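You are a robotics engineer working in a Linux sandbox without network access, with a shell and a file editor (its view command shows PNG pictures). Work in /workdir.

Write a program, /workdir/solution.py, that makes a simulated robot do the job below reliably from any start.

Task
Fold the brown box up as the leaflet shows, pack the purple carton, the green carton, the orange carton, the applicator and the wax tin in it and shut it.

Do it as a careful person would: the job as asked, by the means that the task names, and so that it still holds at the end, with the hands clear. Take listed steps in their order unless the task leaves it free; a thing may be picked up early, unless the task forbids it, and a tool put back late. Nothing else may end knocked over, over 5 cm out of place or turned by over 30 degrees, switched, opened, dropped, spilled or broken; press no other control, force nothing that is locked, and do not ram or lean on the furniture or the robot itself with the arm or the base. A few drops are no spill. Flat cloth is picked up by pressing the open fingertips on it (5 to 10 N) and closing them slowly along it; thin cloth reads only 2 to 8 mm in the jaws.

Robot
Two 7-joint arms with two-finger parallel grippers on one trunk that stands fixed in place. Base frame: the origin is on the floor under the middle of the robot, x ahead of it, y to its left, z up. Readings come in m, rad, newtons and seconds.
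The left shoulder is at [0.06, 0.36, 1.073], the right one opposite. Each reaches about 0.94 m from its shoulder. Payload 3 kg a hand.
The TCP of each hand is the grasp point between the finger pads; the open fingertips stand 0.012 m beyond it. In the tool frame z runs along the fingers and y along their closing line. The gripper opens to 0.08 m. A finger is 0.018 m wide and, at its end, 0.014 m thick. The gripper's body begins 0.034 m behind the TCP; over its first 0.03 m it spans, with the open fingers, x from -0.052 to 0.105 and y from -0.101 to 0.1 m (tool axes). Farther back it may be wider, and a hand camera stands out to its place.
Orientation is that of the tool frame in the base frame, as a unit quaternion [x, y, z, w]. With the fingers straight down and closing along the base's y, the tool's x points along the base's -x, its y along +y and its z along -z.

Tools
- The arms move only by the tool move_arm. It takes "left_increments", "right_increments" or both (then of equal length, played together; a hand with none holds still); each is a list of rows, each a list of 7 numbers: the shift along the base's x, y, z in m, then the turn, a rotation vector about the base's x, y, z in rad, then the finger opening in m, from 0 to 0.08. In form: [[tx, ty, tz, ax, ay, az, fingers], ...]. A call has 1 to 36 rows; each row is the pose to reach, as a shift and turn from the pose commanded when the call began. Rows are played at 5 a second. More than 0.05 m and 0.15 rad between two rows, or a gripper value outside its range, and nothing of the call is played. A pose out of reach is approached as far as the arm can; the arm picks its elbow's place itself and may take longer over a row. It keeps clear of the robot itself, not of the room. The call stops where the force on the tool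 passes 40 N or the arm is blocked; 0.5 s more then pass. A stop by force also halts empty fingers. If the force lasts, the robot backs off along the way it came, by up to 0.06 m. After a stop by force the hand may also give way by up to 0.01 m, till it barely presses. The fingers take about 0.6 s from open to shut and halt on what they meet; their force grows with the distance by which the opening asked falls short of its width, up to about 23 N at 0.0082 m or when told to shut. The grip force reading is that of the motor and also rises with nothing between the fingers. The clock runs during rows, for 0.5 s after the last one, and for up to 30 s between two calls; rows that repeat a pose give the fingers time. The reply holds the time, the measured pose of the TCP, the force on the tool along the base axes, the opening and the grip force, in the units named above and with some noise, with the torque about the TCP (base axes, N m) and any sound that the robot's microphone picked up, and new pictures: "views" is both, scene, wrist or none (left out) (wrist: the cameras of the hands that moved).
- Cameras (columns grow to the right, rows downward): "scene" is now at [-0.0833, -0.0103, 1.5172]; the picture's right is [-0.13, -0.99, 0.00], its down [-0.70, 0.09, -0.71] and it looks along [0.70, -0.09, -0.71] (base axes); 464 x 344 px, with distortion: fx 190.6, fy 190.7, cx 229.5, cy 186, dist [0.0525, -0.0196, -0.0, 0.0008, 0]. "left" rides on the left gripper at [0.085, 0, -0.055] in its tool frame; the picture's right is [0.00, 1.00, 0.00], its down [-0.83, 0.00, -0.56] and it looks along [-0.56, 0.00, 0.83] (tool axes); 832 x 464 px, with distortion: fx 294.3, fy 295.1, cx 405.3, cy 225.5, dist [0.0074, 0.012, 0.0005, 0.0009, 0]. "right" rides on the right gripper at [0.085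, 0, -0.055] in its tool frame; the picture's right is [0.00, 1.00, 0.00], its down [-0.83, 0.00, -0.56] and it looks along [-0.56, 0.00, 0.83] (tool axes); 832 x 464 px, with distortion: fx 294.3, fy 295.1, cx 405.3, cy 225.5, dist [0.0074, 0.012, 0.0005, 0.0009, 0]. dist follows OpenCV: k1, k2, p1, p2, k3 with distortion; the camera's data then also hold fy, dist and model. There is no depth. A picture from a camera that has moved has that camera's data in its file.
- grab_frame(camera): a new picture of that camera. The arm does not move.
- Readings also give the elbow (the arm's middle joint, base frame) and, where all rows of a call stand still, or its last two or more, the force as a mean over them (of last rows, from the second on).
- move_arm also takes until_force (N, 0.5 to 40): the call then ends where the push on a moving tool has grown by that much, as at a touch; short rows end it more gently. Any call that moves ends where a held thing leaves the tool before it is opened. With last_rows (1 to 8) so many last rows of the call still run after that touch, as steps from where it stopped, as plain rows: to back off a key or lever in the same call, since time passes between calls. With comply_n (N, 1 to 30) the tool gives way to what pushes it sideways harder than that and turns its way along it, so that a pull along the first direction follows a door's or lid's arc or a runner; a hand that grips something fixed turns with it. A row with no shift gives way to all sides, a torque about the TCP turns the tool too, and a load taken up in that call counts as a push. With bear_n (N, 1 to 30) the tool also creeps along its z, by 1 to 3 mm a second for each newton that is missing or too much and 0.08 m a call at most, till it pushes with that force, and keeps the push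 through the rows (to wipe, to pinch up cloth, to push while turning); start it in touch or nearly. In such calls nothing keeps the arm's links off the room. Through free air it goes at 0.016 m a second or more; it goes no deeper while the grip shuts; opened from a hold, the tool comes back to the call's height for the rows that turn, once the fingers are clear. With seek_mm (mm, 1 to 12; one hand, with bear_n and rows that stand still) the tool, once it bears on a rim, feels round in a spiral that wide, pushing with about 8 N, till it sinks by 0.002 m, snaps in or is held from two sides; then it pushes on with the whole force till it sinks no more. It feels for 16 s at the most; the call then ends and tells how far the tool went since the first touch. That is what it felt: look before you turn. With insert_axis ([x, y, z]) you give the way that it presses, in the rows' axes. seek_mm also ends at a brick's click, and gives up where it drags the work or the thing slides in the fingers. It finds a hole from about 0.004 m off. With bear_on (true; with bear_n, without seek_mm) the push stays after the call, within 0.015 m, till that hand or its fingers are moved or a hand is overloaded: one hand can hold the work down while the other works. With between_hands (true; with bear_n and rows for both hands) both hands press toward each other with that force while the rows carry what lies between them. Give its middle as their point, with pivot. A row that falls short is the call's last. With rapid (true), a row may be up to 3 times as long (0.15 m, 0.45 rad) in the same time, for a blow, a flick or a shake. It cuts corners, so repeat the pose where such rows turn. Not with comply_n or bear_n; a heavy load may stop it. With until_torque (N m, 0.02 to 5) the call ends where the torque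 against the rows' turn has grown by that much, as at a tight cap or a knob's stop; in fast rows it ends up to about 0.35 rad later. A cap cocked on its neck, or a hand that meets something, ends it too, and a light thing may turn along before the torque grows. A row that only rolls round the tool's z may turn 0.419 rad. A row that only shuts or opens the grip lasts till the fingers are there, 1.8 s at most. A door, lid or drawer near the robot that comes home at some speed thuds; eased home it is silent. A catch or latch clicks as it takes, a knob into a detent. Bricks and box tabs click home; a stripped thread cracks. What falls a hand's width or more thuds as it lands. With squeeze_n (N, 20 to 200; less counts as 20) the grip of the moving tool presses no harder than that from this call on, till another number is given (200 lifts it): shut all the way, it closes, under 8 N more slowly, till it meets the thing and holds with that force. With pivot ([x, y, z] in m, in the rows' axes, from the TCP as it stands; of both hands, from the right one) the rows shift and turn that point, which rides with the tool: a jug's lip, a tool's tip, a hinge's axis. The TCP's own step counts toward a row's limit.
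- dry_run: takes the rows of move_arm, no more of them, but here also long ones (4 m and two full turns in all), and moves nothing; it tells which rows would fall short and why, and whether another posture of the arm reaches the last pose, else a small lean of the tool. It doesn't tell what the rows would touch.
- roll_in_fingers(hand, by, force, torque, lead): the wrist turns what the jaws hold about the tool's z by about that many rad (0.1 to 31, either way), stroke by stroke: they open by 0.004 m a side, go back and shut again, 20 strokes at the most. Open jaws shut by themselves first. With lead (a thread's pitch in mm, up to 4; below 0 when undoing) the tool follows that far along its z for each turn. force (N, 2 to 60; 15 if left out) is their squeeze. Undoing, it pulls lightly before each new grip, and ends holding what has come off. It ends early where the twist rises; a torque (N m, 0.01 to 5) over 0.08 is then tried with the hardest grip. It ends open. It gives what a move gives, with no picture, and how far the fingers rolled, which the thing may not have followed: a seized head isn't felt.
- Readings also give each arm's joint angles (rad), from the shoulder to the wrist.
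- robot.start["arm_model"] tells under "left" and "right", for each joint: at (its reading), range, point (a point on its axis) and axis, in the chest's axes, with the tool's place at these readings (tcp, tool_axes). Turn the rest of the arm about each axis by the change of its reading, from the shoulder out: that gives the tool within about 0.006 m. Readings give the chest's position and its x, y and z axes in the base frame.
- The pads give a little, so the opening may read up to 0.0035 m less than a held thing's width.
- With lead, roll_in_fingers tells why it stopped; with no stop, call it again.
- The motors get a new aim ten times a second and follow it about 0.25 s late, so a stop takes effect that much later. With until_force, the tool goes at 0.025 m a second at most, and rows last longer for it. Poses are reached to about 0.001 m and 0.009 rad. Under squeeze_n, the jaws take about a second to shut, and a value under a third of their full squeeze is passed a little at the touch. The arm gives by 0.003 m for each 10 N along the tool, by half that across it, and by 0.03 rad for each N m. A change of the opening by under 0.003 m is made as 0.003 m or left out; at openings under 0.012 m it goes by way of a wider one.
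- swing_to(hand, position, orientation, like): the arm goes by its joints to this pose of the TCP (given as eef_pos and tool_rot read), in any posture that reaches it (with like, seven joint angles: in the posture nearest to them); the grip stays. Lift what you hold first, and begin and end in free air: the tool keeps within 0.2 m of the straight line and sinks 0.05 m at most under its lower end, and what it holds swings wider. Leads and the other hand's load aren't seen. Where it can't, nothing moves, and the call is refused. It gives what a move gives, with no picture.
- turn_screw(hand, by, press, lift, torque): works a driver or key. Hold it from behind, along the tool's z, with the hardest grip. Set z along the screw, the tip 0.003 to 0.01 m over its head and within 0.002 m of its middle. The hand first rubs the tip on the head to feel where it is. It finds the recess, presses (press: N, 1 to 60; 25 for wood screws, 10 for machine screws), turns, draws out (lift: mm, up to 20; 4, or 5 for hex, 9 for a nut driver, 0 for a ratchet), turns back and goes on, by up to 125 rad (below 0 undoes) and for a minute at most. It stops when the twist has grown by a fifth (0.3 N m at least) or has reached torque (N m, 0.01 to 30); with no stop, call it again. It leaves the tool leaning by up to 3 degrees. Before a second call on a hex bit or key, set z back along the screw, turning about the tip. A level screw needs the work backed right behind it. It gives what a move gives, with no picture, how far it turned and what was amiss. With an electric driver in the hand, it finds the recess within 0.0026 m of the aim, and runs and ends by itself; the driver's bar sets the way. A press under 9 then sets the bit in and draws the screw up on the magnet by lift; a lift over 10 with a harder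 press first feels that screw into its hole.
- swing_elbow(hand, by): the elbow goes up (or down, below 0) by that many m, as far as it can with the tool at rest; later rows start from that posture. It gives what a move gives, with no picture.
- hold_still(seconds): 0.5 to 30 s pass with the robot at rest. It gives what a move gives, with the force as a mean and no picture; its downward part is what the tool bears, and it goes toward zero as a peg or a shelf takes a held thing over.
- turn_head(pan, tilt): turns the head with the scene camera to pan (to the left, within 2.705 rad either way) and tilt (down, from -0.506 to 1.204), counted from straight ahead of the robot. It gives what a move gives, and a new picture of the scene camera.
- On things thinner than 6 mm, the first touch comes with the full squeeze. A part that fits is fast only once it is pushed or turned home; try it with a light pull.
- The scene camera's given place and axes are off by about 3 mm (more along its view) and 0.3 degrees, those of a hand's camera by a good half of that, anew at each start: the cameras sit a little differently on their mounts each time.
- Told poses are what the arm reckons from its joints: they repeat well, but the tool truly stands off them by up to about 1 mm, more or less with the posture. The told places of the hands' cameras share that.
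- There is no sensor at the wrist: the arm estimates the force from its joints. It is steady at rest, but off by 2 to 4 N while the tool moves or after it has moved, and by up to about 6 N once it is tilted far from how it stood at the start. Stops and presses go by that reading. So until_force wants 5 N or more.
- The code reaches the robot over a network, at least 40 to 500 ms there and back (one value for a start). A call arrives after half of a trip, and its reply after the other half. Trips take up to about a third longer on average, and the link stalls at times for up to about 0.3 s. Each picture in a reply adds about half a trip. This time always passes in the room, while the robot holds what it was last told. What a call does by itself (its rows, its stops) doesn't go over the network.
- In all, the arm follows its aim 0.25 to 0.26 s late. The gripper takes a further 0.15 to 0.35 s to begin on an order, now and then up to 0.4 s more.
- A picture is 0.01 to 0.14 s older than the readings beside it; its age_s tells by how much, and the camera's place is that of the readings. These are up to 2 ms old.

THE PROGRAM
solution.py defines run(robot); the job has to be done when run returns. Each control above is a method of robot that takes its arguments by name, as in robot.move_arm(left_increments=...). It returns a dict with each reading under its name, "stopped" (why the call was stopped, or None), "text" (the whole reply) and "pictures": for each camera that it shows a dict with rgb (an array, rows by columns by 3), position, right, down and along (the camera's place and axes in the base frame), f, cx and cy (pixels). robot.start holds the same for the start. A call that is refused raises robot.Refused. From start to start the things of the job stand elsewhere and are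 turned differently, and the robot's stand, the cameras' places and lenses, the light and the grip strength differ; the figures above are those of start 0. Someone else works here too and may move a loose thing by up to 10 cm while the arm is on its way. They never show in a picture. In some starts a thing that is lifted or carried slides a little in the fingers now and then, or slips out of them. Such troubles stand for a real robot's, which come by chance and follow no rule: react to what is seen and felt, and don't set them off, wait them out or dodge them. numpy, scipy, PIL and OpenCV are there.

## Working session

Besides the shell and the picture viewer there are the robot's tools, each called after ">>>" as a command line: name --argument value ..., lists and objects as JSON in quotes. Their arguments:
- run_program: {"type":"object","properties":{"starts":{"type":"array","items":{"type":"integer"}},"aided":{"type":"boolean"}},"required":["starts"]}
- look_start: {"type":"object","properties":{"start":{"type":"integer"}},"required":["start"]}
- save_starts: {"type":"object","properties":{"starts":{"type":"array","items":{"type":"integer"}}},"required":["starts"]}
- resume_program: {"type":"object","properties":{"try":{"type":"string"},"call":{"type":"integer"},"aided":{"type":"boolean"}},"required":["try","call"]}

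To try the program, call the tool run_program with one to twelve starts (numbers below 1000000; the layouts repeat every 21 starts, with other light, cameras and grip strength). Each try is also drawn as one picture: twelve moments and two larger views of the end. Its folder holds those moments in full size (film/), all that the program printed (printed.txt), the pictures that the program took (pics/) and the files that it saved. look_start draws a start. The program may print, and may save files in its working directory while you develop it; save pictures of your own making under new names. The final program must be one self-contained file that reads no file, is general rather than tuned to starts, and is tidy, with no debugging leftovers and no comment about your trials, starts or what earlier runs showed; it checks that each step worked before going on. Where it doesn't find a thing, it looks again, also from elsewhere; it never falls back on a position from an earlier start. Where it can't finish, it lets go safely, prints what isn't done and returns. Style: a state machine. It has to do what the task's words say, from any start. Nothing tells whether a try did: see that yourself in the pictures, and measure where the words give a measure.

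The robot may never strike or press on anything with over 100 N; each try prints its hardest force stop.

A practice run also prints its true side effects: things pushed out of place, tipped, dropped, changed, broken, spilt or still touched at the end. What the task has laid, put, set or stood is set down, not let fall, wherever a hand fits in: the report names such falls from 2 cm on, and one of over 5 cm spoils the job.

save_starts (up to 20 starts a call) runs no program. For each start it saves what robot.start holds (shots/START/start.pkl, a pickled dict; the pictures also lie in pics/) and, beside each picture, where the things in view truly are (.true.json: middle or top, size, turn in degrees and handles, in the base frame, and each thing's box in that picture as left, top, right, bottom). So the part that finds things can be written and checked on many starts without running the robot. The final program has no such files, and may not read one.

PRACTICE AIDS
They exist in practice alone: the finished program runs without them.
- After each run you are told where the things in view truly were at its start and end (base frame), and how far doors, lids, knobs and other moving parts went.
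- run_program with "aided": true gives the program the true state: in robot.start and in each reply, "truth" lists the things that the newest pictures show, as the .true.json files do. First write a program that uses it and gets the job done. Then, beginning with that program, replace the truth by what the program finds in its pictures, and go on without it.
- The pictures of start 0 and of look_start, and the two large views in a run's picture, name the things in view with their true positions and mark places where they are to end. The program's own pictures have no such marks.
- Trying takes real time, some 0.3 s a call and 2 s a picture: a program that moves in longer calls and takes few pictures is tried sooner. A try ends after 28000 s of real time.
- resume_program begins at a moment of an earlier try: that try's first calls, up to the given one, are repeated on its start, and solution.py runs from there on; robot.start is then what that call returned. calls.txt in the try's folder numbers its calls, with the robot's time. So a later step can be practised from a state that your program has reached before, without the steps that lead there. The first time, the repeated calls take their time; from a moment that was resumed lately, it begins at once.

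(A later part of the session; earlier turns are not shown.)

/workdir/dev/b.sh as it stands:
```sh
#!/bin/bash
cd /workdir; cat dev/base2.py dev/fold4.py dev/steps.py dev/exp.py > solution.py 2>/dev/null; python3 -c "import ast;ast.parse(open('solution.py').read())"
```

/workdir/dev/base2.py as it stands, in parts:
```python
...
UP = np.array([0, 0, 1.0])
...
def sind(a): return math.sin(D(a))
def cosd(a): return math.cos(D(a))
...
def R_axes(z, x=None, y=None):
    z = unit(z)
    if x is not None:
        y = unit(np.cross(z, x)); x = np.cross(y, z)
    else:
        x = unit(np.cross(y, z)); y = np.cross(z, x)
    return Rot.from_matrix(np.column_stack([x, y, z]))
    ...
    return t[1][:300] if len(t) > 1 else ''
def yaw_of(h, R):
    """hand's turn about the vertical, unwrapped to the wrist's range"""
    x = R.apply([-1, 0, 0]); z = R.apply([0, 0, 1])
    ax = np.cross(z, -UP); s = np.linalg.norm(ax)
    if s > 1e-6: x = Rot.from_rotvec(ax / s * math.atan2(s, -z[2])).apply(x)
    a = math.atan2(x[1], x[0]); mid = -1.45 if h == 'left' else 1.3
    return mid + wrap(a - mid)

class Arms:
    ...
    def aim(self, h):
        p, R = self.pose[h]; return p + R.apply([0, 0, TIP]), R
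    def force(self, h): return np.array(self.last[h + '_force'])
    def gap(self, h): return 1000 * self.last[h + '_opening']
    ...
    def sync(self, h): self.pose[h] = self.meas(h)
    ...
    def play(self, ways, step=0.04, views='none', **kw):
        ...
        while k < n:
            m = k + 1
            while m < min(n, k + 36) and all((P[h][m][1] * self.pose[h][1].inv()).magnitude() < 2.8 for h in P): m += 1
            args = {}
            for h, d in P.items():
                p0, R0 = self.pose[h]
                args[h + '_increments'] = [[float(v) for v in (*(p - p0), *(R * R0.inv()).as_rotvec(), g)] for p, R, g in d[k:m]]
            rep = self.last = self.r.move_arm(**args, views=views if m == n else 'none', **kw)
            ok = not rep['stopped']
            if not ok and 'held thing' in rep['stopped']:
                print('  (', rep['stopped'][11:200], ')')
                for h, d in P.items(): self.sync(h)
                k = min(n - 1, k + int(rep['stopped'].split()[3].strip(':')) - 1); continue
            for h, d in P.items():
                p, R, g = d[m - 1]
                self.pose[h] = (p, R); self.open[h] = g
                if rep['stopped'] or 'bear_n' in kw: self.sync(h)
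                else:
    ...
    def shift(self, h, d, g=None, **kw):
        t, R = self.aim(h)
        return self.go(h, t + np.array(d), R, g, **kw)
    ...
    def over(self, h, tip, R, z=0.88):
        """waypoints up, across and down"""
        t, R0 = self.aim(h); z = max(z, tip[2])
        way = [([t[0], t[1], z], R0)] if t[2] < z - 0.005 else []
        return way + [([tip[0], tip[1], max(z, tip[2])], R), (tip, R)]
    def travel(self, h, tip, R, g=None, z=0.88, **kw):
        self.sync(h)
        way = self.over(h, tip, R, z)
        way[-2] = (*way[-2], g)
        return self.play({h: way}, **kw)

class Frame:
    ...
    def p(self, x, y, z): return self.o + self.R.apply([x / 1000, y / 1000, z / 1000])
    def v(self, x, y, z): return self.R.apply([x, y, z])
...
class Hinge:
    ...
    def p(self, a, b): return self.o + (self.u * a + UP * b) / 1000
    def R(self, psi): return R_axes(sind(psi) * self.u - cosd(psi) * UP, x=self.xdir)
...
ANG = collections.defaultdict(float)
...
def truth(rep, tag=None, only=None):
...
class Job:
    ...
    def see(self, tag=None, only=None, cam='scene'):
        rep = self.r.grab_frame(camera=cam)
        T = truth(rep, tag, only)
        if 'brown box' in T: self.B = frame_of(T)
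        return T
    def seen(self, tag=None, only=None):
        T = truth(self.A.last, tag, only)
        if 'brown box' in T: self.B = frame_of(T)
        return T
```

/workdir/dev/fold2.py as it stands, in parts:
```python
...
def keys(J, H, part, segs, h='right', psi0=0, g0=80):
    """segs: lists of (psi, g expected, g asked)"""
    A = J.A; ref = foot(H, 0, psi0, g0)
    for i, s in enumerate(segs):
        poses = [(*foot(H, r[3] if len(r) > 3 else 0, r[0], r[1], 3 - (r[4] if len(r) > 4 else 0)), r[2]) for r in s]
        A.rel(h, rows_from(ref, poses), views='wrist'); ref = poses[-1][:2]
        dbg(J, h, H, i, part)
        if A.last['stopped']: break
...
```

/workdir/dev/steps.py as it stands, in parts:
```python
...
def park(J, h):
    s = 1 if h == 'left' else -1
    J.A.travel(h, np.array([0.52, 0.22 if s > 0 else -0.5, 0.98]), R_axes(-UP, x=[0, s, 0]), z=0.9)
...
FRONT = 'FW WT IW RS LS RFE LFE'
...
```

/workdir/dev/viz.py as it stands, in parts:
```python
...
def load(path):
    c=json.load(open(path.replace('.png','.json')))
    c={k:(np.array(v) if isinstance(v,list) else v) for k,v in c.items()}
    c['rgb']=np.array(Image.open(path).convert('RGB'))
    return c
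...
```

View /workdir/runs/053_start0/film.png

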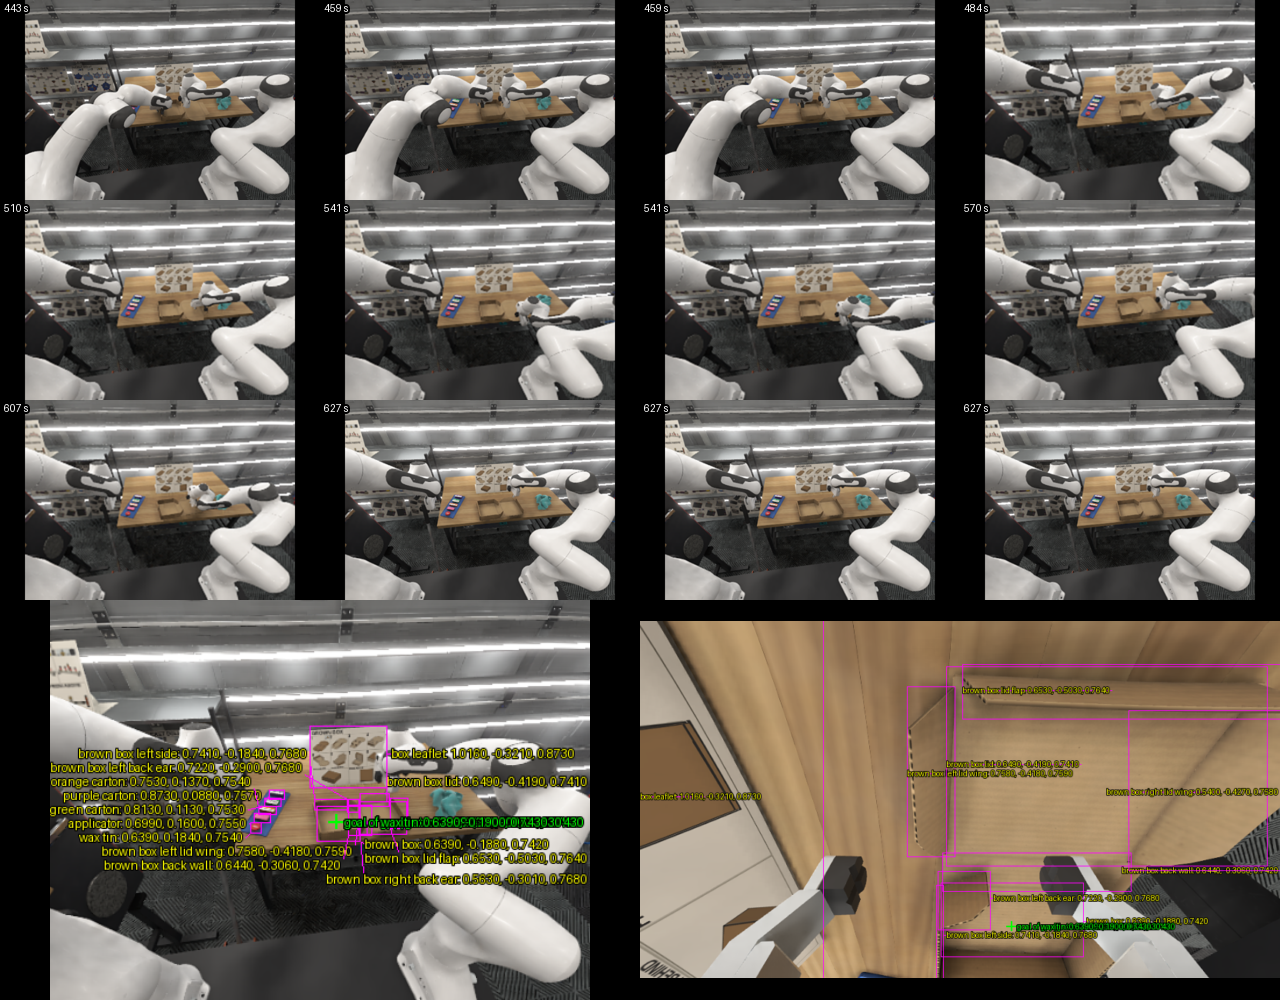

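```bash
cd /workdir; tail -5 runs/053_start0/calls.txt; ls runs/053_start0/film; ls runs/053_start0/pics | tail -8; cat dev/viz.py dev/m.py dev/c.py
```

```text
247 619.2 s move_arm
248 622.5 s move_arm
249 623.9 s move_arm
250 626.4 s move_arm
251 626.9 s grab_frame
00_443s.png
01_459s.png
02_459s.png
03_484s.png
04_510s.png
05_541s.png
06_541s.png
07_570s.png
08_607s.png
09_627s.png
10_627s.png
11_627s.png
301_right.json
301_right.png
306_right.json
306_right.png
308_right.json
308_right.png
309_scene.json
309_scene.png
import json, numpy as np, cv2
from PIL import Image
def load(path):
    c=json.load(open(path.replace('.png','.json')))
    c={k:(np.array(v) if isinstance(v,list) else v) for k,v in c.items()}
    c['rgb']=np.array(Image.open(path).convert('RGB'))
    return c
def project(c,P):
    P=np.asarray(P,float)-c['position']
    z=P@c['along']; x=(P@c['right'])/z; y=(P@c['down'])/z
    k1,k2,p1,p2,k3=c.get('dist',np.zeros(5))
    r2=x*x+y*y; s=1+k1*r2+k2*r2*r2+k3*r2**3
    xd=x*s+2*p1*x*y+p2*(r2+2*x*x); yd=y*s+p1*(r2+2*y*y)+2*p2*x*y
    return np.stack([c['f']*xd+c['cx'],c.get('fy',c['f'])*yd+c['cy']],-1)
def ortho(c,o,ex,ey,xr,yr,res):
    xs=np.arange(xr[0],xr[1],res); ys=np.arange(yr[0],yr[1],res)
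    X,Y=np.meshgrid(xs,ys)
    P=np.array(o)+X[...,None]*np.array(ex)+Y[...,None]*np.array(ey)
    uv=project(c,P).astype(np.float32)
    return cv2.remap(c['rgb'],uv[...,0],uv[...,1],cv2.INTER_CUBIC)
#!/usr/bin/env python3
"""montage: m.py run idx_cam ... (rot 180 for wrist)"""
import sys, glob
from PIL import Image, ImageDraw
run=glob.glob(f'/workdir/runs/{sys.argv[1]}_*')[0]
args=sys.argv[2:]
sc=1.0; cols=2
fs=[]
for a in args:
    if a.startswith('s='): sc=float(a[2:])
    elif a.startswith('c='): cols=int(a[2:])
    else: fs+=sorted(glob.glob(f'{run}/pics/{a}*.png'))
W,H=int(832*sc),int(464*sc)
M=Image.new('RGB',(W*min(cols,len(fs)),H*((len(fs)+cols-1)//cols)))
for i,f in enumerate(fs):
    m=Image.open(f).convert('RGB')
    if 'scene' in f:
        w,h=m.size; m=m.crop((w*0.2,h*0.25,w*0.85,h*0.25+w*0.65*464/832))
    else: m=m.rotate(180)
    m=m.resize((W,H),Image.LANCZOS); ImageDraw.Draw(m).text((4,4),f.split('/')[-1],fill=(255,0,0))
    M.paste(m,((i%cols)*W,(i//cols)*H))
M.save('/workdir/tmp/a.png')
#!/usr/bin/env python3
"""c.py RUN t0 t1 -> calls with end time and duration"""
import sys,glob
run=glob.glob(f'/workdir/runs/{sys.argv[1]}_*')[0]
L=[l.split() for l in open(run+'/calls.txt')]; p=0; out=[]
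for l in L:
    t=float(l[1])
    if float(sys.argv[2])<=t<=float(sys.argv[3]): out.append(f"{l[0]}:{t:.0f}(+{t-p:.1f}{'' if l[3]=='move_arm' else ' '+l[3]})")
    p=t
print(' '.join(out))
```

```bash
cd /workdir; grep -il "click\|sound\|heard\|microph" runs/*/printed.txt | head; grep -ih "click\|sound\|heard\|microph" runs/*/printed.txt | head -5; ls runs/053_start0; python3 - <<'E'
import pickle
s=pickle.load(open('shots/0/start.pkl','rb'))
print(list(s.keys())); print(s['text'][:1500])
E
```

```text
calls.txt
film
film.png
pics
printed.txt
solution.py
['stopped', 'text', 'time_s', 'left_eef_pos', 'left_tool_rot', 'left_force', 'left_ft_torque', 'left_opening', 'left_gripper_force', 'left_joint angles', 'left_elbow', 'right_eef_pos', 'right_tool_rot', 'right_force', 'right_ft_torque', 'right_opening', 'right_gripper_force', 'right_joint angles', 'right_elbow', 'chest position', 'chest axes', 'head pan, tilt', 'pictures', 'arm_model']
time_s: 0.0
left_eef_pos: [0.5939, 0.2471, 1.0733]
left_tool_rot: [0.0, 1.0, 0.0, 0.0]
left_force: [0.0, 0.0, 0.0]
left_ft_torque: [0.0, 0.0, 0.0]
left_opening: 0.0799
left_gripper_force: 0.1
left_joint angles: [0.152, -0.005, 0.056, 2.07, 0.0, 1.079, 0.208]
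left_elbow: [0.1389, 0.3427, 1.3891]
right_eef_pos: [0.497, -0.1983, 1.0406]
right_tool_rot: [0.0, 1.0, 0.0, 0.0]
right_force: [0.0, 0.0, 0.0]
right_ft_torque: [0.0, 0.0, 0.0]
right_opening: 0.0799
right_gripper_force: 0.1
right_joint angles: [0.23, -0.209, 0.12, 2.386, 0.031, 0.963, 0.332]
right_elbow: [0.072, -0.347, 1.3988]
chest position: [-0.0001, -0.0001, 1.0731]
chest axes: [[1.0, -0.0004, 0.0], [0.0004, 1.0, 0.0], [0.0, 0.0, 1.0]]
head pan, tilt: [-0.127, 0.784]
```

```bash
cd /workdir; python3 - <<'E'
import json,glob
from PIL import Image
im=Image.open('runs/053_start0/pics/308_right.png').rotate(180); im.save('tmp/a.png')
print(sorted(glob.glob('runs/053_start0/pics/*'))[-6:])
print(open('runs/053_start0/pics/308_right.json').read()[:900])
E
ls pics | head; ls tmp
```

```text
['runs/053_start0/pics/306_right.json', 'runs/053_start0/pics/306_right.png', 'runs/053_start0/pics/308_right.json', 'runs/053_start0/pics/308_right.png', 'runs/053_start0/pics/309_scene.json', 'runs/053_start0/pics/309_scene.png']
{"position": [0.7503, -0.5235, 0.9081], "right": [-0.9961, -0.0867, -0.0141], "down": [-0.0794, 0.8209, 0.5655], "along": [-0.0374, 0.5644, -0.8247], "f": 294.3, "cx": 405.3, "cy": 225.5, "fy": 295.1, "dist": [0.0074, 0.012, 0.0005, 0.0009, 0], "model": "radial", "age_s": 0.047}
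a.png
all_right.png
all_scene.png
f.py
fit.py
lay.py
```

```bash
cd /workdir; python3 - <<'E'
import json,glob,math
for s in range(20):
    T={}
    for f in glob.glob(f'shots/{s}/pics/000_*.true.json'):
        for t in json.load(open(f))['things']: T[t['name']]=t
    out=[]
    tr=T.get('blue goods tray')
    for n in ['purple carton','green carton','orange carton','applicator','wax tin']:
        t=T.get(n)
        if not t: out.append(n[:2]+' -'); continue
        x,y=t['centre'][:2]; r=math.hypot(x-.06,y-.36); rr=math.hypot(x-.06,y+.36); d=math.degrees(math.atan2(y-.36,x-.06))
        out.append(f"{n[:2]} {r:.2f}/{rr:.2f} {(t['yaw']-d+90)%180-90:+3.0f}")
    print(s,f"tray {tr['centre'][0]:.2f},{tr['centre'][1]:.2f} {tr['yaw']:.0f}|",' | '.join(out))
print(T['purple carton'], T['wax tin'])
E
cat dev/kin.py; cat tmp/lay.py
```

```text
0 tray 0.76,0.14 68| pu 0.86/0.93 +86 | gr 0.79/0.89 +86 | or 0.73/0.85 +86 | ap 0.67/0.82 +85 | wa 0.61/0.79 +85
1 tray 0.71,0.10 -87| pu 0.59/0.69 -60 | gr 0.65/0.75 -63 | or 0.71/0.80 -65 | ap 0.76/0.85 -67 | wa 0.82/0.91 -69
2 tray 0.74,0.16 -107| pu 0.58/0.79 +89 | gr 0.64/0.82 +89 | or 0.71/0.86 +89 | ap 0.77/0.89 +89 | wa 0.83/0.93 +89
3 tray 0.76,0.08 130| pu 0.81/0.95 -36 | gr 0.78/0.88 -32 | or 0.75/0.82 -28 | ap 0.72/0.76 -24 | wa 0.70/0.70 -19
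4 tray 0.76,0.04 -91| pu 0.65/0.70 -62 | gr 0.71/0.76 -65 | or 0.77/0.81 -67 | ap 0.82/0.86 -68 | wa 0.89/0.92 -70
5 tray 0.75,0.02 -76| pu 0.68/0.67 -43 | gr 0.72/0.73 -47 | or 0.77/0.79 -50 | ap 0.82/0.85 -53 | wa 0.87/0.91 -55
6 tray 0.73,0.18 107| pu 0.80/0.98 -63 | gr 0.74/0.92 -60 | or 0.69/0.85 -58 | ap 0.64/0.80 -55 | wa 0.59/0.74 -51
7 tray 0.76,0.17 58| pu 0.84/0.93 +75 | gr 0.78/0.90 +74 | or 0.72/0.88 +73 | ap 0.66/0.86 +71 | wa 0.60/0.84 +69
import pickle, numpy as np
from scipy.spatial.transform import Rotation as Rot
D=pickle.load(open('/workdir/shots/0/start.pkl','rb'))
M=D['arm_model']; CH=np.array([0,0,1.0731])
def rod(a,t):
    K=np.array([[0,-a[2],a[1]],[a[2],0,-a[0]],[-a[1],a[0],0]]); return np.eye(3)+np.sin(t)*K+(1-np.cos(t))*K@K
class Kin:
    def __init__(s,h):
        m=M[h]; s.q0=np.array(m['at']); s.lim=np.array(m['range']); s.P=np.array(m['point'])+CH
        s.A=np.array(m['axis']); s.A/=np.linalg.norm(s.A,axis=1)[:,None]
        s.tcp=np.array(m['tcp'])+CH; s.R0=Rot.from_matrix(np.array(m['tool_axes']).T).as_matrix()
    def fk(s,q):
        R=np.eye(3); t=np.zeros(3); P=[];A=[]
        for i in range(7):
            P.append(R@s.P[i]+t); A.append(R@s.A[i])
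            Ri=rod(s.A[i],q[i]-s.q0[i]); t=R@(s.P[i]-Ri@s.P[i])+t; R=R@Ri
        return R@s.tcp+t,R@s.R0,np.array(P),np.array(A)
    def ik(s,p,R,q=None,it=60):
        q=s.q0.copy() if q is None else q.copy(); Rm=R.as_matrix()
        for k in range(it):
            pp,RR,P,A=s.fk(q)
            e=np.r_[p-pp,0.3*Rot.from_matrix(Rm@RR.T).as_rotvec()]
            if np.linalg.norm(e)<2e-4: break
            J=np.vstack([np.cross(A,pp-P).T,0.3*A.T])
            dq=J.T@np.linalg.solve(J@J.T+4e-4*np.eye(6),e)
            q=np.clip(q+dq*min(1,0.3/np.abs(dq).max()),s.lim[:,0],s.lim[:,1])
        return q,np.linalg.norm(e)
K={h:Kin(h) for h in ('left','right')}
import json,numpy as np,sys,cv2
sys.path.insert(0,'dev'); import viz
tiles=[]
for s in range(20):
    c=viz.load(f'shots/{s}/pics/000_scene.png')
    im=viz.ortho(c,[0,0,.74],[0,-1,0],[-1,0,0],(-.5,.9),(-1.15,-.42),0.0036)
    def px(x,y): return (int((-y+.5)/.0036),int((-x+1.15)/.0036))
    im=np.ascontiguousarray(im)
    for y in (0,-.2,-.4,-.6): cv2.line(im,px(.45,y),px(.50,y),(255,0,0),1)
    for x in (.53,.63,.73,.83,.93): cv2.line(im,px(x,.5),px(x,.45),(255,0,0),1)
    cv2.rectangle(im,px(.53,-.2+.206),px(.73,-.2-.362),(255,0,0),1)
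    cv2.putText(im,str(s),(5,20),0,.7,(255,255,0),2)
    tiles.append(im)
M=np.vstack([np.hstack(tiles[i*4:i*4+4]) for i in range(5)])
cv2.imwrite('tmp/a.png',M[...,::-1])Traceback (most recent call last):
  File "<stdin>", line 13, in <module>
TypeError: 'NoneType' object is not subscriptable
```

```bash
cd /workdir; python3 - <<'E'
import json,glob,math
for s in range(8,20):
    T={}
    for f in glob.glob(f'shots/{s}/pics/000_*.true.json'):
        for t in json.load(open(f))['things']: T[t['name']]=t
    out=[]
    tr=T.get('blue goods tray') or {'centre':[0,0],'yaw':0}
    for n in ['purple carton','green carton','orange carton','applicator','wax tin']:
        t=T.get(n)
        if not t: out.append(n[:2]+' -'); continue
        x,y=t['centre'][:2]; r=math.hypot(x-.06,y-.36); rr=math.hypot(x-.06,y+.36); d=math.degrees(math.atan2(y-.36,x-.06))
        out.append(f"{n[:2]} {r:.2f}/{rr:.2f} {(t['yaw']-d+90)%180-90:+3.0f}")
    print(s,f"tray {tr['centre'][0]:.2f},{tr['centre'][1]:.2f} {tr['yaw']:.0f}|",' | '.join(out))
print(T['purple carton'], T['wax tin'])
E
python3 tmp/lay.py
```

```text
8 tray 0.00,0.00 0| pu 0.63/0.88 -89 | gr 0.70/0.92 -89 | or 0.76/0.97 -89 | ap 0.82/1.01 -89 | wa 0.89/1.05 -89
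9 tray 0.71,0.08 -85| pu 0.60/0.68 -56 | gr 0.66/0.73 -59 | or 0.71/0.79 -62 | ap 0.76/0.84 -64 | wa 0.82/0.90 -66
10 tray 0.81,0.17 -77| pu 0.66/0.81 -58 | gr 0.72/0.86 -61 | or 0.77/0.92 -63 | ap 0.83/0.98 -65 | wa 0.89/1.04 -67
11 tray 0.71,0.19 -102| pu 0.55/0.78 -87 | gr 0.62/0.82 -87 | or 0.68/0.85 -87 | ap 0.74/0.89 -87 | wa 0.80/0.94 -88
12 tray 0.00,0.00 0| pu 0.54/0.80 -80 | gr 0.60/0.84 -81 | or 0.67/0.89 -81 | ap 0.73/0.93 -82 | wa 0.79/0.98 -83
13 tray 0.00,0.00 0| pu 0.54/0.80 +78 | gr 0.61/0.82 +80 | or 0.67/0.84 +81 | ap 0.73/0.87 +81 | wa 0.79/0.90 +82
14 tray 0.75,0.13 -85| pu 0.61/0.74 -62 | gr 0.67/0.80 -65 | or 0.73/0.85 -67 | ap 0.78/0.90 -68 | wa 0.85/0.96 -70
15 tray 0.71,0.08 -84| pu 0.61/0.68 -55 | gr 0.66/0.73 -58 | or 0.72/0.79 -61 | ap 0.77/0.84 -63 | wa 0.83/0.90 -65
16 tray 0.71,0.11 -82| pu 0.60/0.70 -55 | gr 0.65/0.75 -58 | or 0.71/0.81 -61 | ap 0.76/0.86 -63 | wa 0.82/0.92 -65
17 tray 0.71,0.12 -92| pu 0.58/0.72 -68 | gr 0.64/0.77 -71 | or 0.70/0.82 -72 | ap 0.75/0.86 -74 | wa 0.82/0.92 -75
18 tray 0.70,0.12 -86| pu 0.57/0.70 -61 | gr 0.63/0.75 -64 | or 0.69/0.81 -66 | ap 0.74/0.86 -68 | wa 0.80/0.91 -69
19 tray 0.69,0.16 -55| pu 0.59/0.70 -28 | gr 0.63/0.76 -33 | or 0.66/0.82 -38 | ap 0.70/0.88 -42 | wa 0.75/0.95 -46
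{'name': 'purple carton', 'centre': [0.589, 0.093, 0.757], 'size': [0.075, 0.028, 0.026], 'yaw': -55.0, 'tilt': 0, 'foot_top_z': [0.744, 0.77], 'box': [291, 158, 360, 218]} {'name': 'wax tin', 'centre': [0.797, 0.237, 0.754], 'size': [0.046, 0.044, 0.02], 'yaw': -55.0, 'tilt': 0, 'foot_top_z': [0.744, 0.764], 'box': [424, 293, 454, 323]}
```

View /workdir/tmp/a.png

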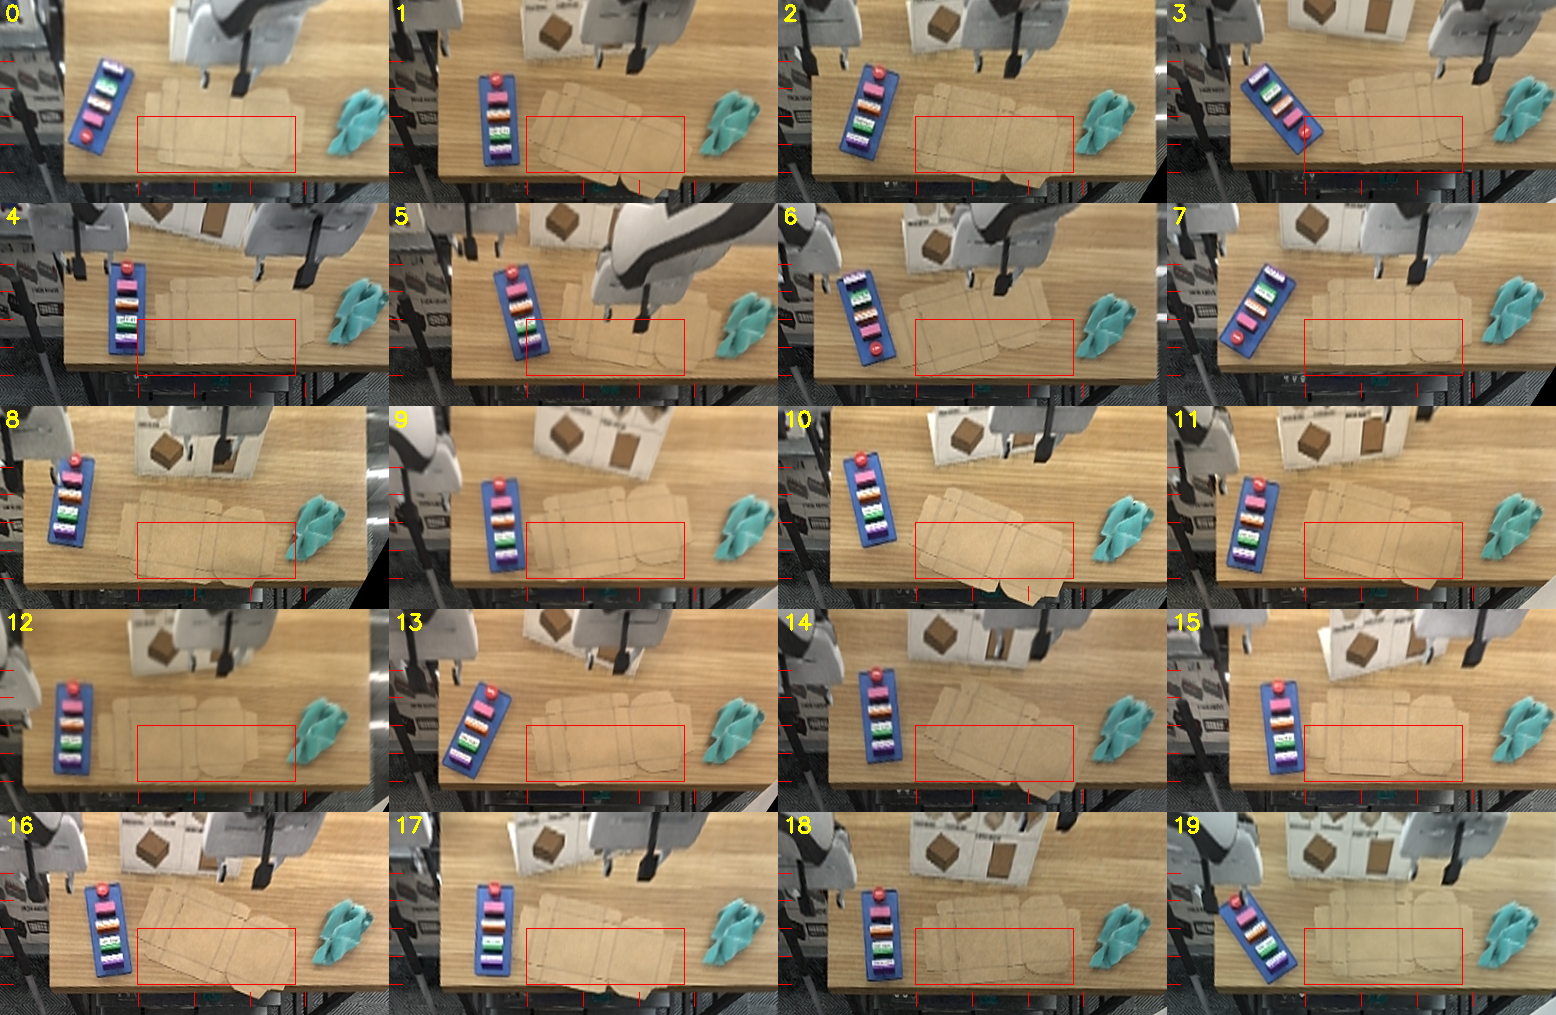

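```bash
cd /workdir
python3 - <<'E'
s=open('dev/base2.py').read()
s=s.replace("""            ok = not rep['stopped']
""","""            ok = not rep['stopped']; odd(rep)
""")
s=s.replace("def yaw_of(h, R):","""KNOWN = ('time_s', 'left_', 'right_', 'chest', 'head pan', 'stopped', 'text', 'pictures', 'truth')
def odd(rep):
    k = [(k, rep[k]) for k in rep if not k.startswith(KNOWN)]
    t = [l[:160] for l in rep['text'].split('\\n') if any(w in l.lower() for w in ('sound', 'click', 'heard', 'thud'))]
    if k or t: print('  ODD', k, t)
def yaw_of(h, R):""")
open('dev/base2.py','w').write(s)
E
cat > dev/lid.py <<'E'

BACK = 'BW LID FL RW LW RBE LBE RS LS'
def lid_point(B, tb, tl, X, l, r=0):
    """point l along the lid and r below it"""
    a = tb + tl
    return B.p(X, 91.5 + 53 * cosd(tb) + l * cosd(a) - r * sind(a), 1.5 + 53 * sind(tb) + l * sind(a) + r * cosd(a))
def hold_side(J, Y, pitch=18):
    A, B = J.A, J.B; R = R_axes(B.v(0, sind(pitch), -cosd(pitch)), x=B.v(0, -1, 0)); z = R.apply([0, 0, 1])
    t = B.p(101.5, Y, 26)
    A.sync('left')
    A.play({'left': A.over('left', t - z * 0.05, R, 0.87) + [(t - z * 0.045, R, 0.03), (t, R)]}, step=0.02)
    A.shift('left', [0, 0, 0], 0.0); A.shift('left', [0, 0, -0.0015])
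    print('  side gap', A.gap('left'), A.force('left').round())
def drop_side(J):
    A = J.A; t, R = A.aim('left'); z = R.apply([0, 0, 1])
    A.play({'left': [(t + UP * 0.0015, R, 0.03), (t + UP * 0.0015, R), (t + UP * 0.0015, R), (t - z * 0.05, R)]}, step=0.02)
def lift_back(J, top=50):
    A, B = J.A, J.B; f = ANG['FL']
    def at(tb, s=20, tl=0):
        a = tb + tl + f
        return lid_point(B, tb, tl, 0, 172.5 + s * cosd(f), s * sind(f)), R_axes(B.v(0, -cosd(a), -sind(a)), x=B.v(-1, 0, 0))
    A.sync('right')
    A.play({'right': A.over('right', *at(0, 70), 0.87) + [(*at(0, 65), 0.03), at(0)]}, step=0.02)
    A.shift('right', [0, 0, 0], 0.0); print('  gap', A.gap('right'))
    for a, b in ((0, 12), (12, 24), (24, 36), (36, top)):
        ok = A.play({'right': [at(t) for t in np.linspace(a, b, 5)[1:]]}, views='wrist'); truth(A.last); truth(J.r.grab_frame(camera='scene'), f"  lift {b} {A.force('right').round()} {A.force('left').round()}", BACK)
        if not ok: break
    s = 0.6 * (top - 14)
    A.play({'right': [at(t) for t in np.linspace(b, s, 6)[1:]]})
    A.play({'right': [(*at(s), 0.03), at(s), at(s), at(s, 70)]}, views='wrist'); J.seen('lift', BACK)
E
cat > dev/exp.py <<'E'

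def run(robot):
    J = Job(robot); A = J.A; J.zt = 0.87; J.verbose = False
    J.see('start')
    hold_side(J, -20); truth(J.r.grab_frame(camera='scene'), 'held', BACK)
    lift_back(J, 48)
    J.see('end')
E
sed -i 's#dev/steps.py#dev/steps.py dev/lid.py#' dev/b.sh; dev/b.sh
```

```text
(no output)
```

>>> resume_program --try "053_start0" --call 251 --aided true

```text
start 0: the program ran to its end; ended at 657 s after 18 calls; force stops 0; side effects: care box right side is still touched; picture: runs/054_start0/film.png
truly, at the start (base frame, m): brown box middle [0.702, -0.223, 0.741], turned 176.0 degrees; purple carton middle [0.873, 0.088, 0.757], turned 68.0 degrees; brown box inside top [0.702, -0.224, 0.743], turned 176.0 degrees; green carton middle [0.813, 0.113, 0.753], turned 68.0 degrees; orange carton middle [0.753, 0.137, 0.754], turned 68.0 degrees; applicator middle [0.699, 0.16, 0.755], turned 68.0 degrees; wax tin middle [0.639, 0.184, 0.754], turned 68.0 degrees; brown box right side middle [0.574, -0.214, 0.741], turned to 0.0 degrees (shut 90.0, open 0.0); brown box right front ear middle [0.583, -0.096, 0.741], turned to -0.0 degrees (shut 90.0, open 0.0); brown box right back ear middle [0.566, -0.331, 0.741], turned to 0.0 degrees (shut 90.0, open 0.0); brown box front wall middle [0.711, -0.105, 0.741], turned to -0.0 degrees (shut 90.0, open 0.0); brown box back wall middle [0.694, -0.341, 0.741], turned to -0.0 degrees (shut 90.0, open 0.0); blue goods tray middle [0.757, 0.136, 0.744], turned 68.0 degrees; brown box wall top middle [0.713, -0.075, 0.741], turned to -0.0 degrees (shut 90.0, open 0.0); brown box right lid wing middle [0.568, -0.448, 0.741], turned to 0.0 degrees (shut 90.0, open 0.0); brown box inner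 wall middle [0.715, -0.046, 0.741], turned to -0.0 degrees (shut 90.0, open 0.0)
truly, at the end (base frame, m): brown box middle [0.64, -0.189, 0.742], turned -178.0 degrees; brown box inside top [0.64, -0.191, 0.744], turned -178.0 degrees; green carton middle [0.813, 0.113, 0.753], turned 68.0 degrees; orange carton middle [0.753, 0.137, 0.754], turned 68.0 degrees; applicator middle [0.699, 0.16, 0.755], turned 68.0 degrees; wax tin middle [0.639, 0.184, 0.754], turned 68.0 degrees; brown box right side middle [0.538, -0.192, 0.769], turned to 89.3 degrees (shut 90.0, open 0.0); brown box lid flap middle [0.649, -0.494, 0.807], turned to 91.8 degrees (shut 90.0, open 0.0); brown box inner wall middle [0.637, -0.104, 0.769], turned to 96.3 degrees (shut 90.0, open 0.0); brown box wall top middle [0.637, -0.1, 0.795], turned to 82.9 degrees (shut 90.0, open 0.0); brown box front wall middle [0.637, -0.097, 0.768], turned to 89.5 degrees (shut 90.0, open 0.0); brown box lid middle [0.647, -0.417, 0.764], turned to 16.2 degrees (shut 90.0, open 0.0); brown box right back ear middle [0.562, -0.301, 0.769], turned to 44.2 degrees (shut 90.0, open 0.0); brown box left lid wing middle [0.756, -0.413, 0.781], turned to 55.4 degrees (shut 90.0, open 0.0); brown box right lid wing middle [0.537, -0.42, 0.781], turned to 53.0 degrees (shut 90.0, open 0.0); brown box back wall middle [0.643, -0.307, 0.742], turned to -1.5 degrees (shut 90.0, open 0.0)
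truly, parts that move: brown box right side turns from 90 (shut) to 0 (open) degrees: 0 at the start, 0 to 90.4 on the way, 89.3 at the end; brown box right front ear turns from 90 (shut) to 0 (open) degrees: -0 at the start, -0 to -0 on the way, -0 at the end; brown box right back ear turns from 90 (shut) to 0 (open) degrees: 0 at the start, 0 to 44.2 on the way, 44.2 at the end; brown box front wall turns from 90 (shut) to 0 (open) degrees: -0 at the start, -0 to 89.5 on the way, 89.5 at the end; brown box back wall turns from 90 (shut) to 0 (open) degrees: -0 at the start, -1.5 to 4.1 on the way, -1.5 at the end; brown box wall top turns from 90 (shut) to 0 (open) degrees: -0 at the start, -0 to 82.9 on the way, 82.9 at the end; brown box right lid wing turns from 90 (shut) to 0 (open) degrees: 0 at the start, 0 to 104.4 on the way, 53 at the end; brown box inner wall turns from 90 (shut) to 0 (open) degrees: -0 at the start, -0 to 96.5 on the way, 96.3 at the end
start LBE=55 LW=55 LS=89 FL=97 RBE=44 RW=53 (0.639, -0.188, -178.0, 0) t=0
  ODD [("left joints allow a turn about the tool's z of", [3.316, -3.491])] []
  ODD [("left joints allow a turn about the tool's z of", [3.316, -3.491])] []
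  ODD [("left joints allow a turn about the tool's z of", [3.316, -3.491])] []
  side gap 2.7 [-0. -0.  2.]
held BW=0 LBE=55 LW=55 LID=-0 FL=97 RBE=44 RS=90 (0.639, -0.189, -178.0, 0) t=0
  ODD [("right joints allow a turn about the tool's z of", [6.109, -1.047])] []
  ODD [("right joints allow a turn about the tool's z of", [6.109, -1.047])] []
  gap 2.7
  ODD [("right joints allow a turn about the tool's z of", [4.538, -1.047])] []
  lift 12 [-1.  1.  0.] [0. 2. 3.] BW=3 LW=55 LID=12 FL=94 RBE=44 RW=53 RS=90 (0.64, -0.188, -178.0, 0) t=0
  ODD [("right joints allow a turn about the tool's z of", [4.363, -1.222])] []
  lift 24 [-3.  2. -0.] [ 0. -2.  5.] BW=4 LW=55 LID=25 FL=91 RBE=44 RW=53 RS=89 (0.64, -0.19, -178.0, 1) t=0
  ODD [("right joints allow a turn about the tool's z of", [4.363, -1.222])] []
  lift 36 [-4.  2. -2.] [ 2. -1.  6.] BW=4 LW=55 LID=37 FL=89 RBE=44 RW=53 RS=89 (0.641, -0.191, -178.0, 2) t=0
  ODD [("right joints allow a turn about the tool's z of", [4.189, -1.396])] []
  lift 48 [-3.  2. -4.] [ 0. -1. 10.] BW=4 LBE=55 LID=49 FL=87 RBE=44 RW=53 RS=89 (0.641, -0.192, -178.0, 4) t=0
  ODD [("right joints allow a turn about the tool's z of", [4.538, -1.222])] []
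  ODD [("right joints allow a turn about the tool's z of", [4.538, -1.222])] []
lift BW=-2 LW=55 LID=16 FL=92 RBE=44 RW=53 RS=89 (0.64, -0.189, -178.0, 0) t=656
end FW=90 IW=96 LW=55 LID=16 FL=92 RBE=44 RW=53 RS=89 WT=83 (0.64, -0.189, -178.0, 0) t=0
```

```bash
cd /workdir
python3 - <<'E'
s=open('dev/base2.py').read()
s=s.replace("KNOWN = ('time_s', 'left_', 'right_',","KNOWN = ('time_s', 'left', 'right',")
open('dev/base2.py','w').write(s)
import json,glob
for f in glob.glob('shots/0/pics/*.true.json'):
    for t in json.load(open(f))['things']:
        if 'towel' in t['name']: print(t)
E
cat >> dev/lid.py <<'E'
def tuck_ear(J, sx, top=160):
    """closed fingers fold a back ear further in"""
    A, B = J.A, J.B; R = R_axes(-UP, x=B.v(0, 1, 0)); name = 'RBE' if sx > 0 else 'LBE'
    def at(phi, gap=0.0, z=30):
        e = np.array([-sind(phi), cosd(phi)]); m = np.array([-cosd(phi), -sind(phi)])
        p = np.array([101.5, 88.5]) + 38 * e - (14 * abs(m[0]) + 9 * abs(m[1]) + 1.5 + gap) * m
        return B.p(sx * p[0], p[1], z), R
    s = ANG[name] - 18
    A.travel('right', *at(s), 0.0, z=0.84)
    ok = A.play({'right': [at(p) for p in np.linspace(s, top, 18)]}, views='wrist'); J.seen(f"  tuck {A.force('right').round()}", BACK)
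    A.play({'right': [at(p) for p in np.linspace(top - 12, 76, 6)] + [at(76, z=85)]}, views='wrist'); J.seen('tuck', BACK)
    return ok
def push_pose(B, a, X=0, g=60):
    tb = min(a, 90); pitch = np.clip((75 - a) * 0.35, 0, 15)
    R = R_axes(B.v(0, -sind(pitch), -cosd(pitch)), x=B.v(0, 1, 0))
    if a < 90: p = lid_point(B, tb, 0, X, 174, -1.5) + R.apply([0, 0, 0.014])
    else: p = lid_point(B, 90, a - 90, X, 160, -1.5)
    return p + R.apply([0.009, 0, 0]), R, g / 1000
def raise_back(J, top=100):
    A, B = J.A, J.B; a0 = ANG['BW'] + ANG['LID']
    t, R, g = push_pose(B, a0); t = t + B.v(0, 0.015, -0.004)
    A.travel('right', t, R, g, z=0.95)
    cuts = [a0, 45, 70, 88, top]
    for a, b in zip(cuts, cuts[1:]):
        ok = A.play({'right': [push_pose(B, t) for t in np.linspace(a, b, 7)]}, views='wrist'); truth(A.last); truth(J.r.grab_frame(camera='scene'), f"  push {b} {A.force('right').round()} {A.force('left').round()}", BACK)
        if not ok: break
    t, R, g = push_pose(B, 42); t = t + B.v(0, 0.015, 0)
    A.play({'right': [push_pose(B, t) for t in np.linspace(b, 42, 10)] + [(t, R), (t + UP * 0.09, R)]}, views='wrist'); J.see('back', BACK)
E
cat > dev/exp.py <<'E'

def run(robot):
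    J = Job(robot); A = J.A; J.zt = 0.87; J.verbose = False
    J.see('start')
    hold_side(J, -30); J.see('held', BACK)
    tuck_ear(J, -1); tuck_ear(J, 1)
    lift_back(J, 52)
    if ANG['BW'] > 15: raise_back(J)
    J.see('end')
E
dev/b.sh
```

```text
(no output)
```

>>> resume_program --try "053_start0" --call 251 --aided true

```text
start 0: the program ran to its end; ended at 675 s after 24 calls; force stops 0; side effects: care box right side is still touched; picture: runs/055_start0/film.png
truly, at the start (base frame, m): brown box middle [0.702, -0.223, 0.741], turned 176.0 degrees; purple carton middle [0.873, 0.088, 0.757], turned 68.0 degrees; brown box inside top [0.702, -0.224, 0.743], turned 176.0 degrees; green carton middle [0.813, 0.113, 0.753], turned 68.0 degrees; orange carton middle [0.753, 0.137, 0.754], turned 68.0 degrees; applicator middle [0.699, 0.16, 0.755], turned 68.0 degrees; wax tin middle [0.639, 0.184, 0.754], turned 68.0 degrees; brown box right side middle [0.574, -0.214, 0.741], turned to 0.0 degrees (shut 90.0, open 0.0); brown box right front ear middle [0.583, -0.096, 0.741], turned to -0.0 degrees (shut 90.0, open 0.0); brown box right back ear middle [0.566, -0.331, 0.741], turned to 0.0 degrees (shut 90.0, open 0.0); brown box front wall middle [0.711, -0.105, 0.741], turned to -0.0 degrees (shut 90.0, open 0.0); brown box back wall middle [0.694, -0.341, 0.741], turned to -0.0 degrees (shut 90.0, open 0.0); blue goods tray middle [0.757, 0.136, 0.744], turned 68.0 degrees; brown box wall top middle [0.713, -0.075, 0.741], turned to -0.0 degrees (shut 90.0, open 0.0); brown box right lid wing middle [0.568, -0.448, 0.741], turned to 0.0 degrees (shut 90.0, open 0.0); brown box inner wall middle [0.715, -0.046, 0.741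], turned to -0.0 degrees (shut 90.0, open 0.0)
truly, at the end (base frame, m): brown box middle [0.639, -0.188, 0.741], turned -178.0 degrees; purple carton middle [0.873, 0.088, 0.757], turned 68.0 degrees; green carton middle [0.813, 0.113, 0.753], turned 68.0 degrees; orange carton middle [0.753, 0.137, 0.754], turned 68.0 degrees; applicator middle [0.699, 0.16, 0.755], turned 68.0 degrees; wax tin middle [0.639, 0.184, 0.754], turned 68.0 degrees; brown box right side middle [0.538, -0.192, 0.768], turned to 90.0 degrees (shut 90.0, open 0.0); brown box wall top middle [0.636, -0.1, 0.795], turned to 82.9 degrees (shut 90.0, open 0.0); brown box front wall middle [0.636, -0.097, 0.768], turned to 89.5 degrees (shut 90.0, open 0.0); brown box lid flap middle [0.65, -0.499, 0.792], turned to 96.5 degrees (shut 90.0, open 0.0); brown box right back ear middle [0.57, -0.282, 0.768], turned to 85.0 degrees (shut 90.0, open 0.0); brown box lid middle [0.648, -0.418, 0.76], turned to -1.9 degrees (shut 90.0, open 0.0); brown box left lid wing middle [0.756, -0.416, 0.777], turned to 55.3 degrees (shut 90.0, open 0.0); brown box right lid wing middle [0.538, -0.424, 0.777], turned to 53.0 degrees (shut 90.0, open 0.0); brown box back wall middle [0.644, -0.306, 0.746], turned to 8.7 degrees (shut 90.0, open 0.0); brown box left side middle [0.741, -0.185, 0.768], turned to 88.8 degrees (shut 90.0, open 0.0)
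truly, parts that move: brown box right side turns from 90 (shut) to 0 (open) degrees: 0 at the start, 0 to 90.3 on the way, 90 at the end; brown box right front ear turns from 90 (shut) to 0 (open) degrees: -0 at the start, -0 to 89.6 on the way, 89.6 at the end; brown box right back ear turns from 90 (shut) to 0 (open) degrees: 0 at the start, 0 to 162.4 on the way, 85 at the end; brown box front wall turns from 90 (shut) to 0 (open) degrees: -0 at the start, -0 to 89.5 on the way, 89.5 at the end; brown box back wall turns from 90 (shut) to 0 (open) degrees: -0 at the start, -0 to 41.7 on the way, 8.7 at the end; brown box wall top turns from 90 (shut) to 0 (open) degrees: -0 at the start, -0 to 82.9 on the way, 82.9 at the end; brown box right lid wing turns from 90 (shut) to 0 (open) degrees: 0 at the start, 0 to 53 on the way, 53 at the end; brown box inner wall turns from 90 (shut) to 0 (open) degrees: -0 at the start, -0 to 96.3 on the way, 96.3 at the end
start LBE=55 LW=55 LS=89 FL=97 RBE=44 RW=53 (0.639, -0.188, -178.0, 0) t=0
  side gap 2.7 [ 0. -1.  3.]
held LW=55 LID=-0 FL=97 RBE=44 RS=90 (0.64, -0.189, -178.0, 0) t=0
  tuck [-1. -1.  2.] BW=0 LBE=160 LS=89 RBE=44 RS=90 (0.64, -0.187, -177.0, 0) t=643
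tuck BW=0 LBE=84 LS=89 RBE=44 RS=90 (0.64, -0.188, -178.0, 0) t=645
  tuck [-1.  1.  3.] BW=0 LBE=84 RBE=162 RW=53 RS=90 (0.639, -0.188, -178.0, 0) t=652
tuck BW=0 LBE=84 RBE=85 RW=53 RS=90 (0.639, -0.189, -178.0, 0) t=655
  gap 2.7
  lift 12 [-1.  0.  1.] [ 1. -1.  3.] BW=7 LW=55 LS=89 LID=6 FL=96 RBE=85 RW=53 RS=90 (0.639, -0.189, -178.0, 0) t=0
  lift 24 [-2.  2. -1.] [ 1. -0.  3.] BW=14 LW=55 LS=89 LID=12 FL=95 RBE=85 RW=53 RS=90 (0.639, -0.189, -178.0, 0) t=0
  lift 36 [-2.  3.  0.] [ 1. -0.  4.] BW=26 LW=55 LS=89 LID=12 FL=94 RBE=85 RW=53 RS=90 (0.64, -0.189, -178.0, 0) t=0
  lift 52 [-3. -1. -0.] [ 1. -1.  4.] BW=42 LW=55 LS=89 LID=12 FL=94 RBE=86 RW=53 RS=90 (0.64, -0.189, -178.0, 0) t=0
lift BW=9 LW=55 LS=89 LID=-2 FL=96 RBE=85 RW=53 RS=90 (0.639, -0.188, -178.0, 0) t=674
end BW=9 FW=90 LW=55 LS=89 LID=-2 FL=96 RBE=85 RW=53 RS=90 WT=83 (0.639, -0.188, -178.0, 0) t=0
```

```bash
cd /workdir
python3 dev/c.py 055 650 662
python3 - <<'E'
s=open('dev/lid.py').read()
s=s.replace("return lid_point(B, tb, tl, 0, 172.5 + s","return lid_point(B, tb, tl, -35, 172.5 + s")
s=s.replace("((0, 12), (12, 24), (24, 36), (36, top))","((0, 24), (24, top))")
s=s.replace("np.linspace(a, b, 5)[1:]]}, views='wrist'); truth(A.last); truth(J.r.grab_frame(camera='scene'), f\"  lift","np.linspace(a, b, 10)[1:]]}, views='wrist'); truth(A.last); truth(J.r.grab_frame(camera='scene'), f\"  lift")
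s=s.replace("s = 0.6 * (top - 14)\n","s = 0.6 * (top - 24) - 6\n")
s=s.replace("np.clip((75 - a) * 0.35, 0, 15)","np.clip((75 - a) * 0.35, 0, 18)")
open('dev/lid.py','w').write(s)
E
cat > dev/exp.py <<'E'

def run(robot):
    J = Job(robot); A = J.A; J.zt = 0.87; J.verbose = False
    J.see('start')
    hold_side(J, -30); J.see('held', BACK)
    tuck_ear(J, -1); tuck_ear(J, 1)
    lift_back(J, 66)
    if ANG['BW'] > 12: raise_back(J)
    drop_side(J); park(J, 'left')
    J.see('end')
E
dev/b.sh
```

```text
261:652(+4.5) 262:655(+2.5) 263:661(+5.7) 264:662(+1.4)
```

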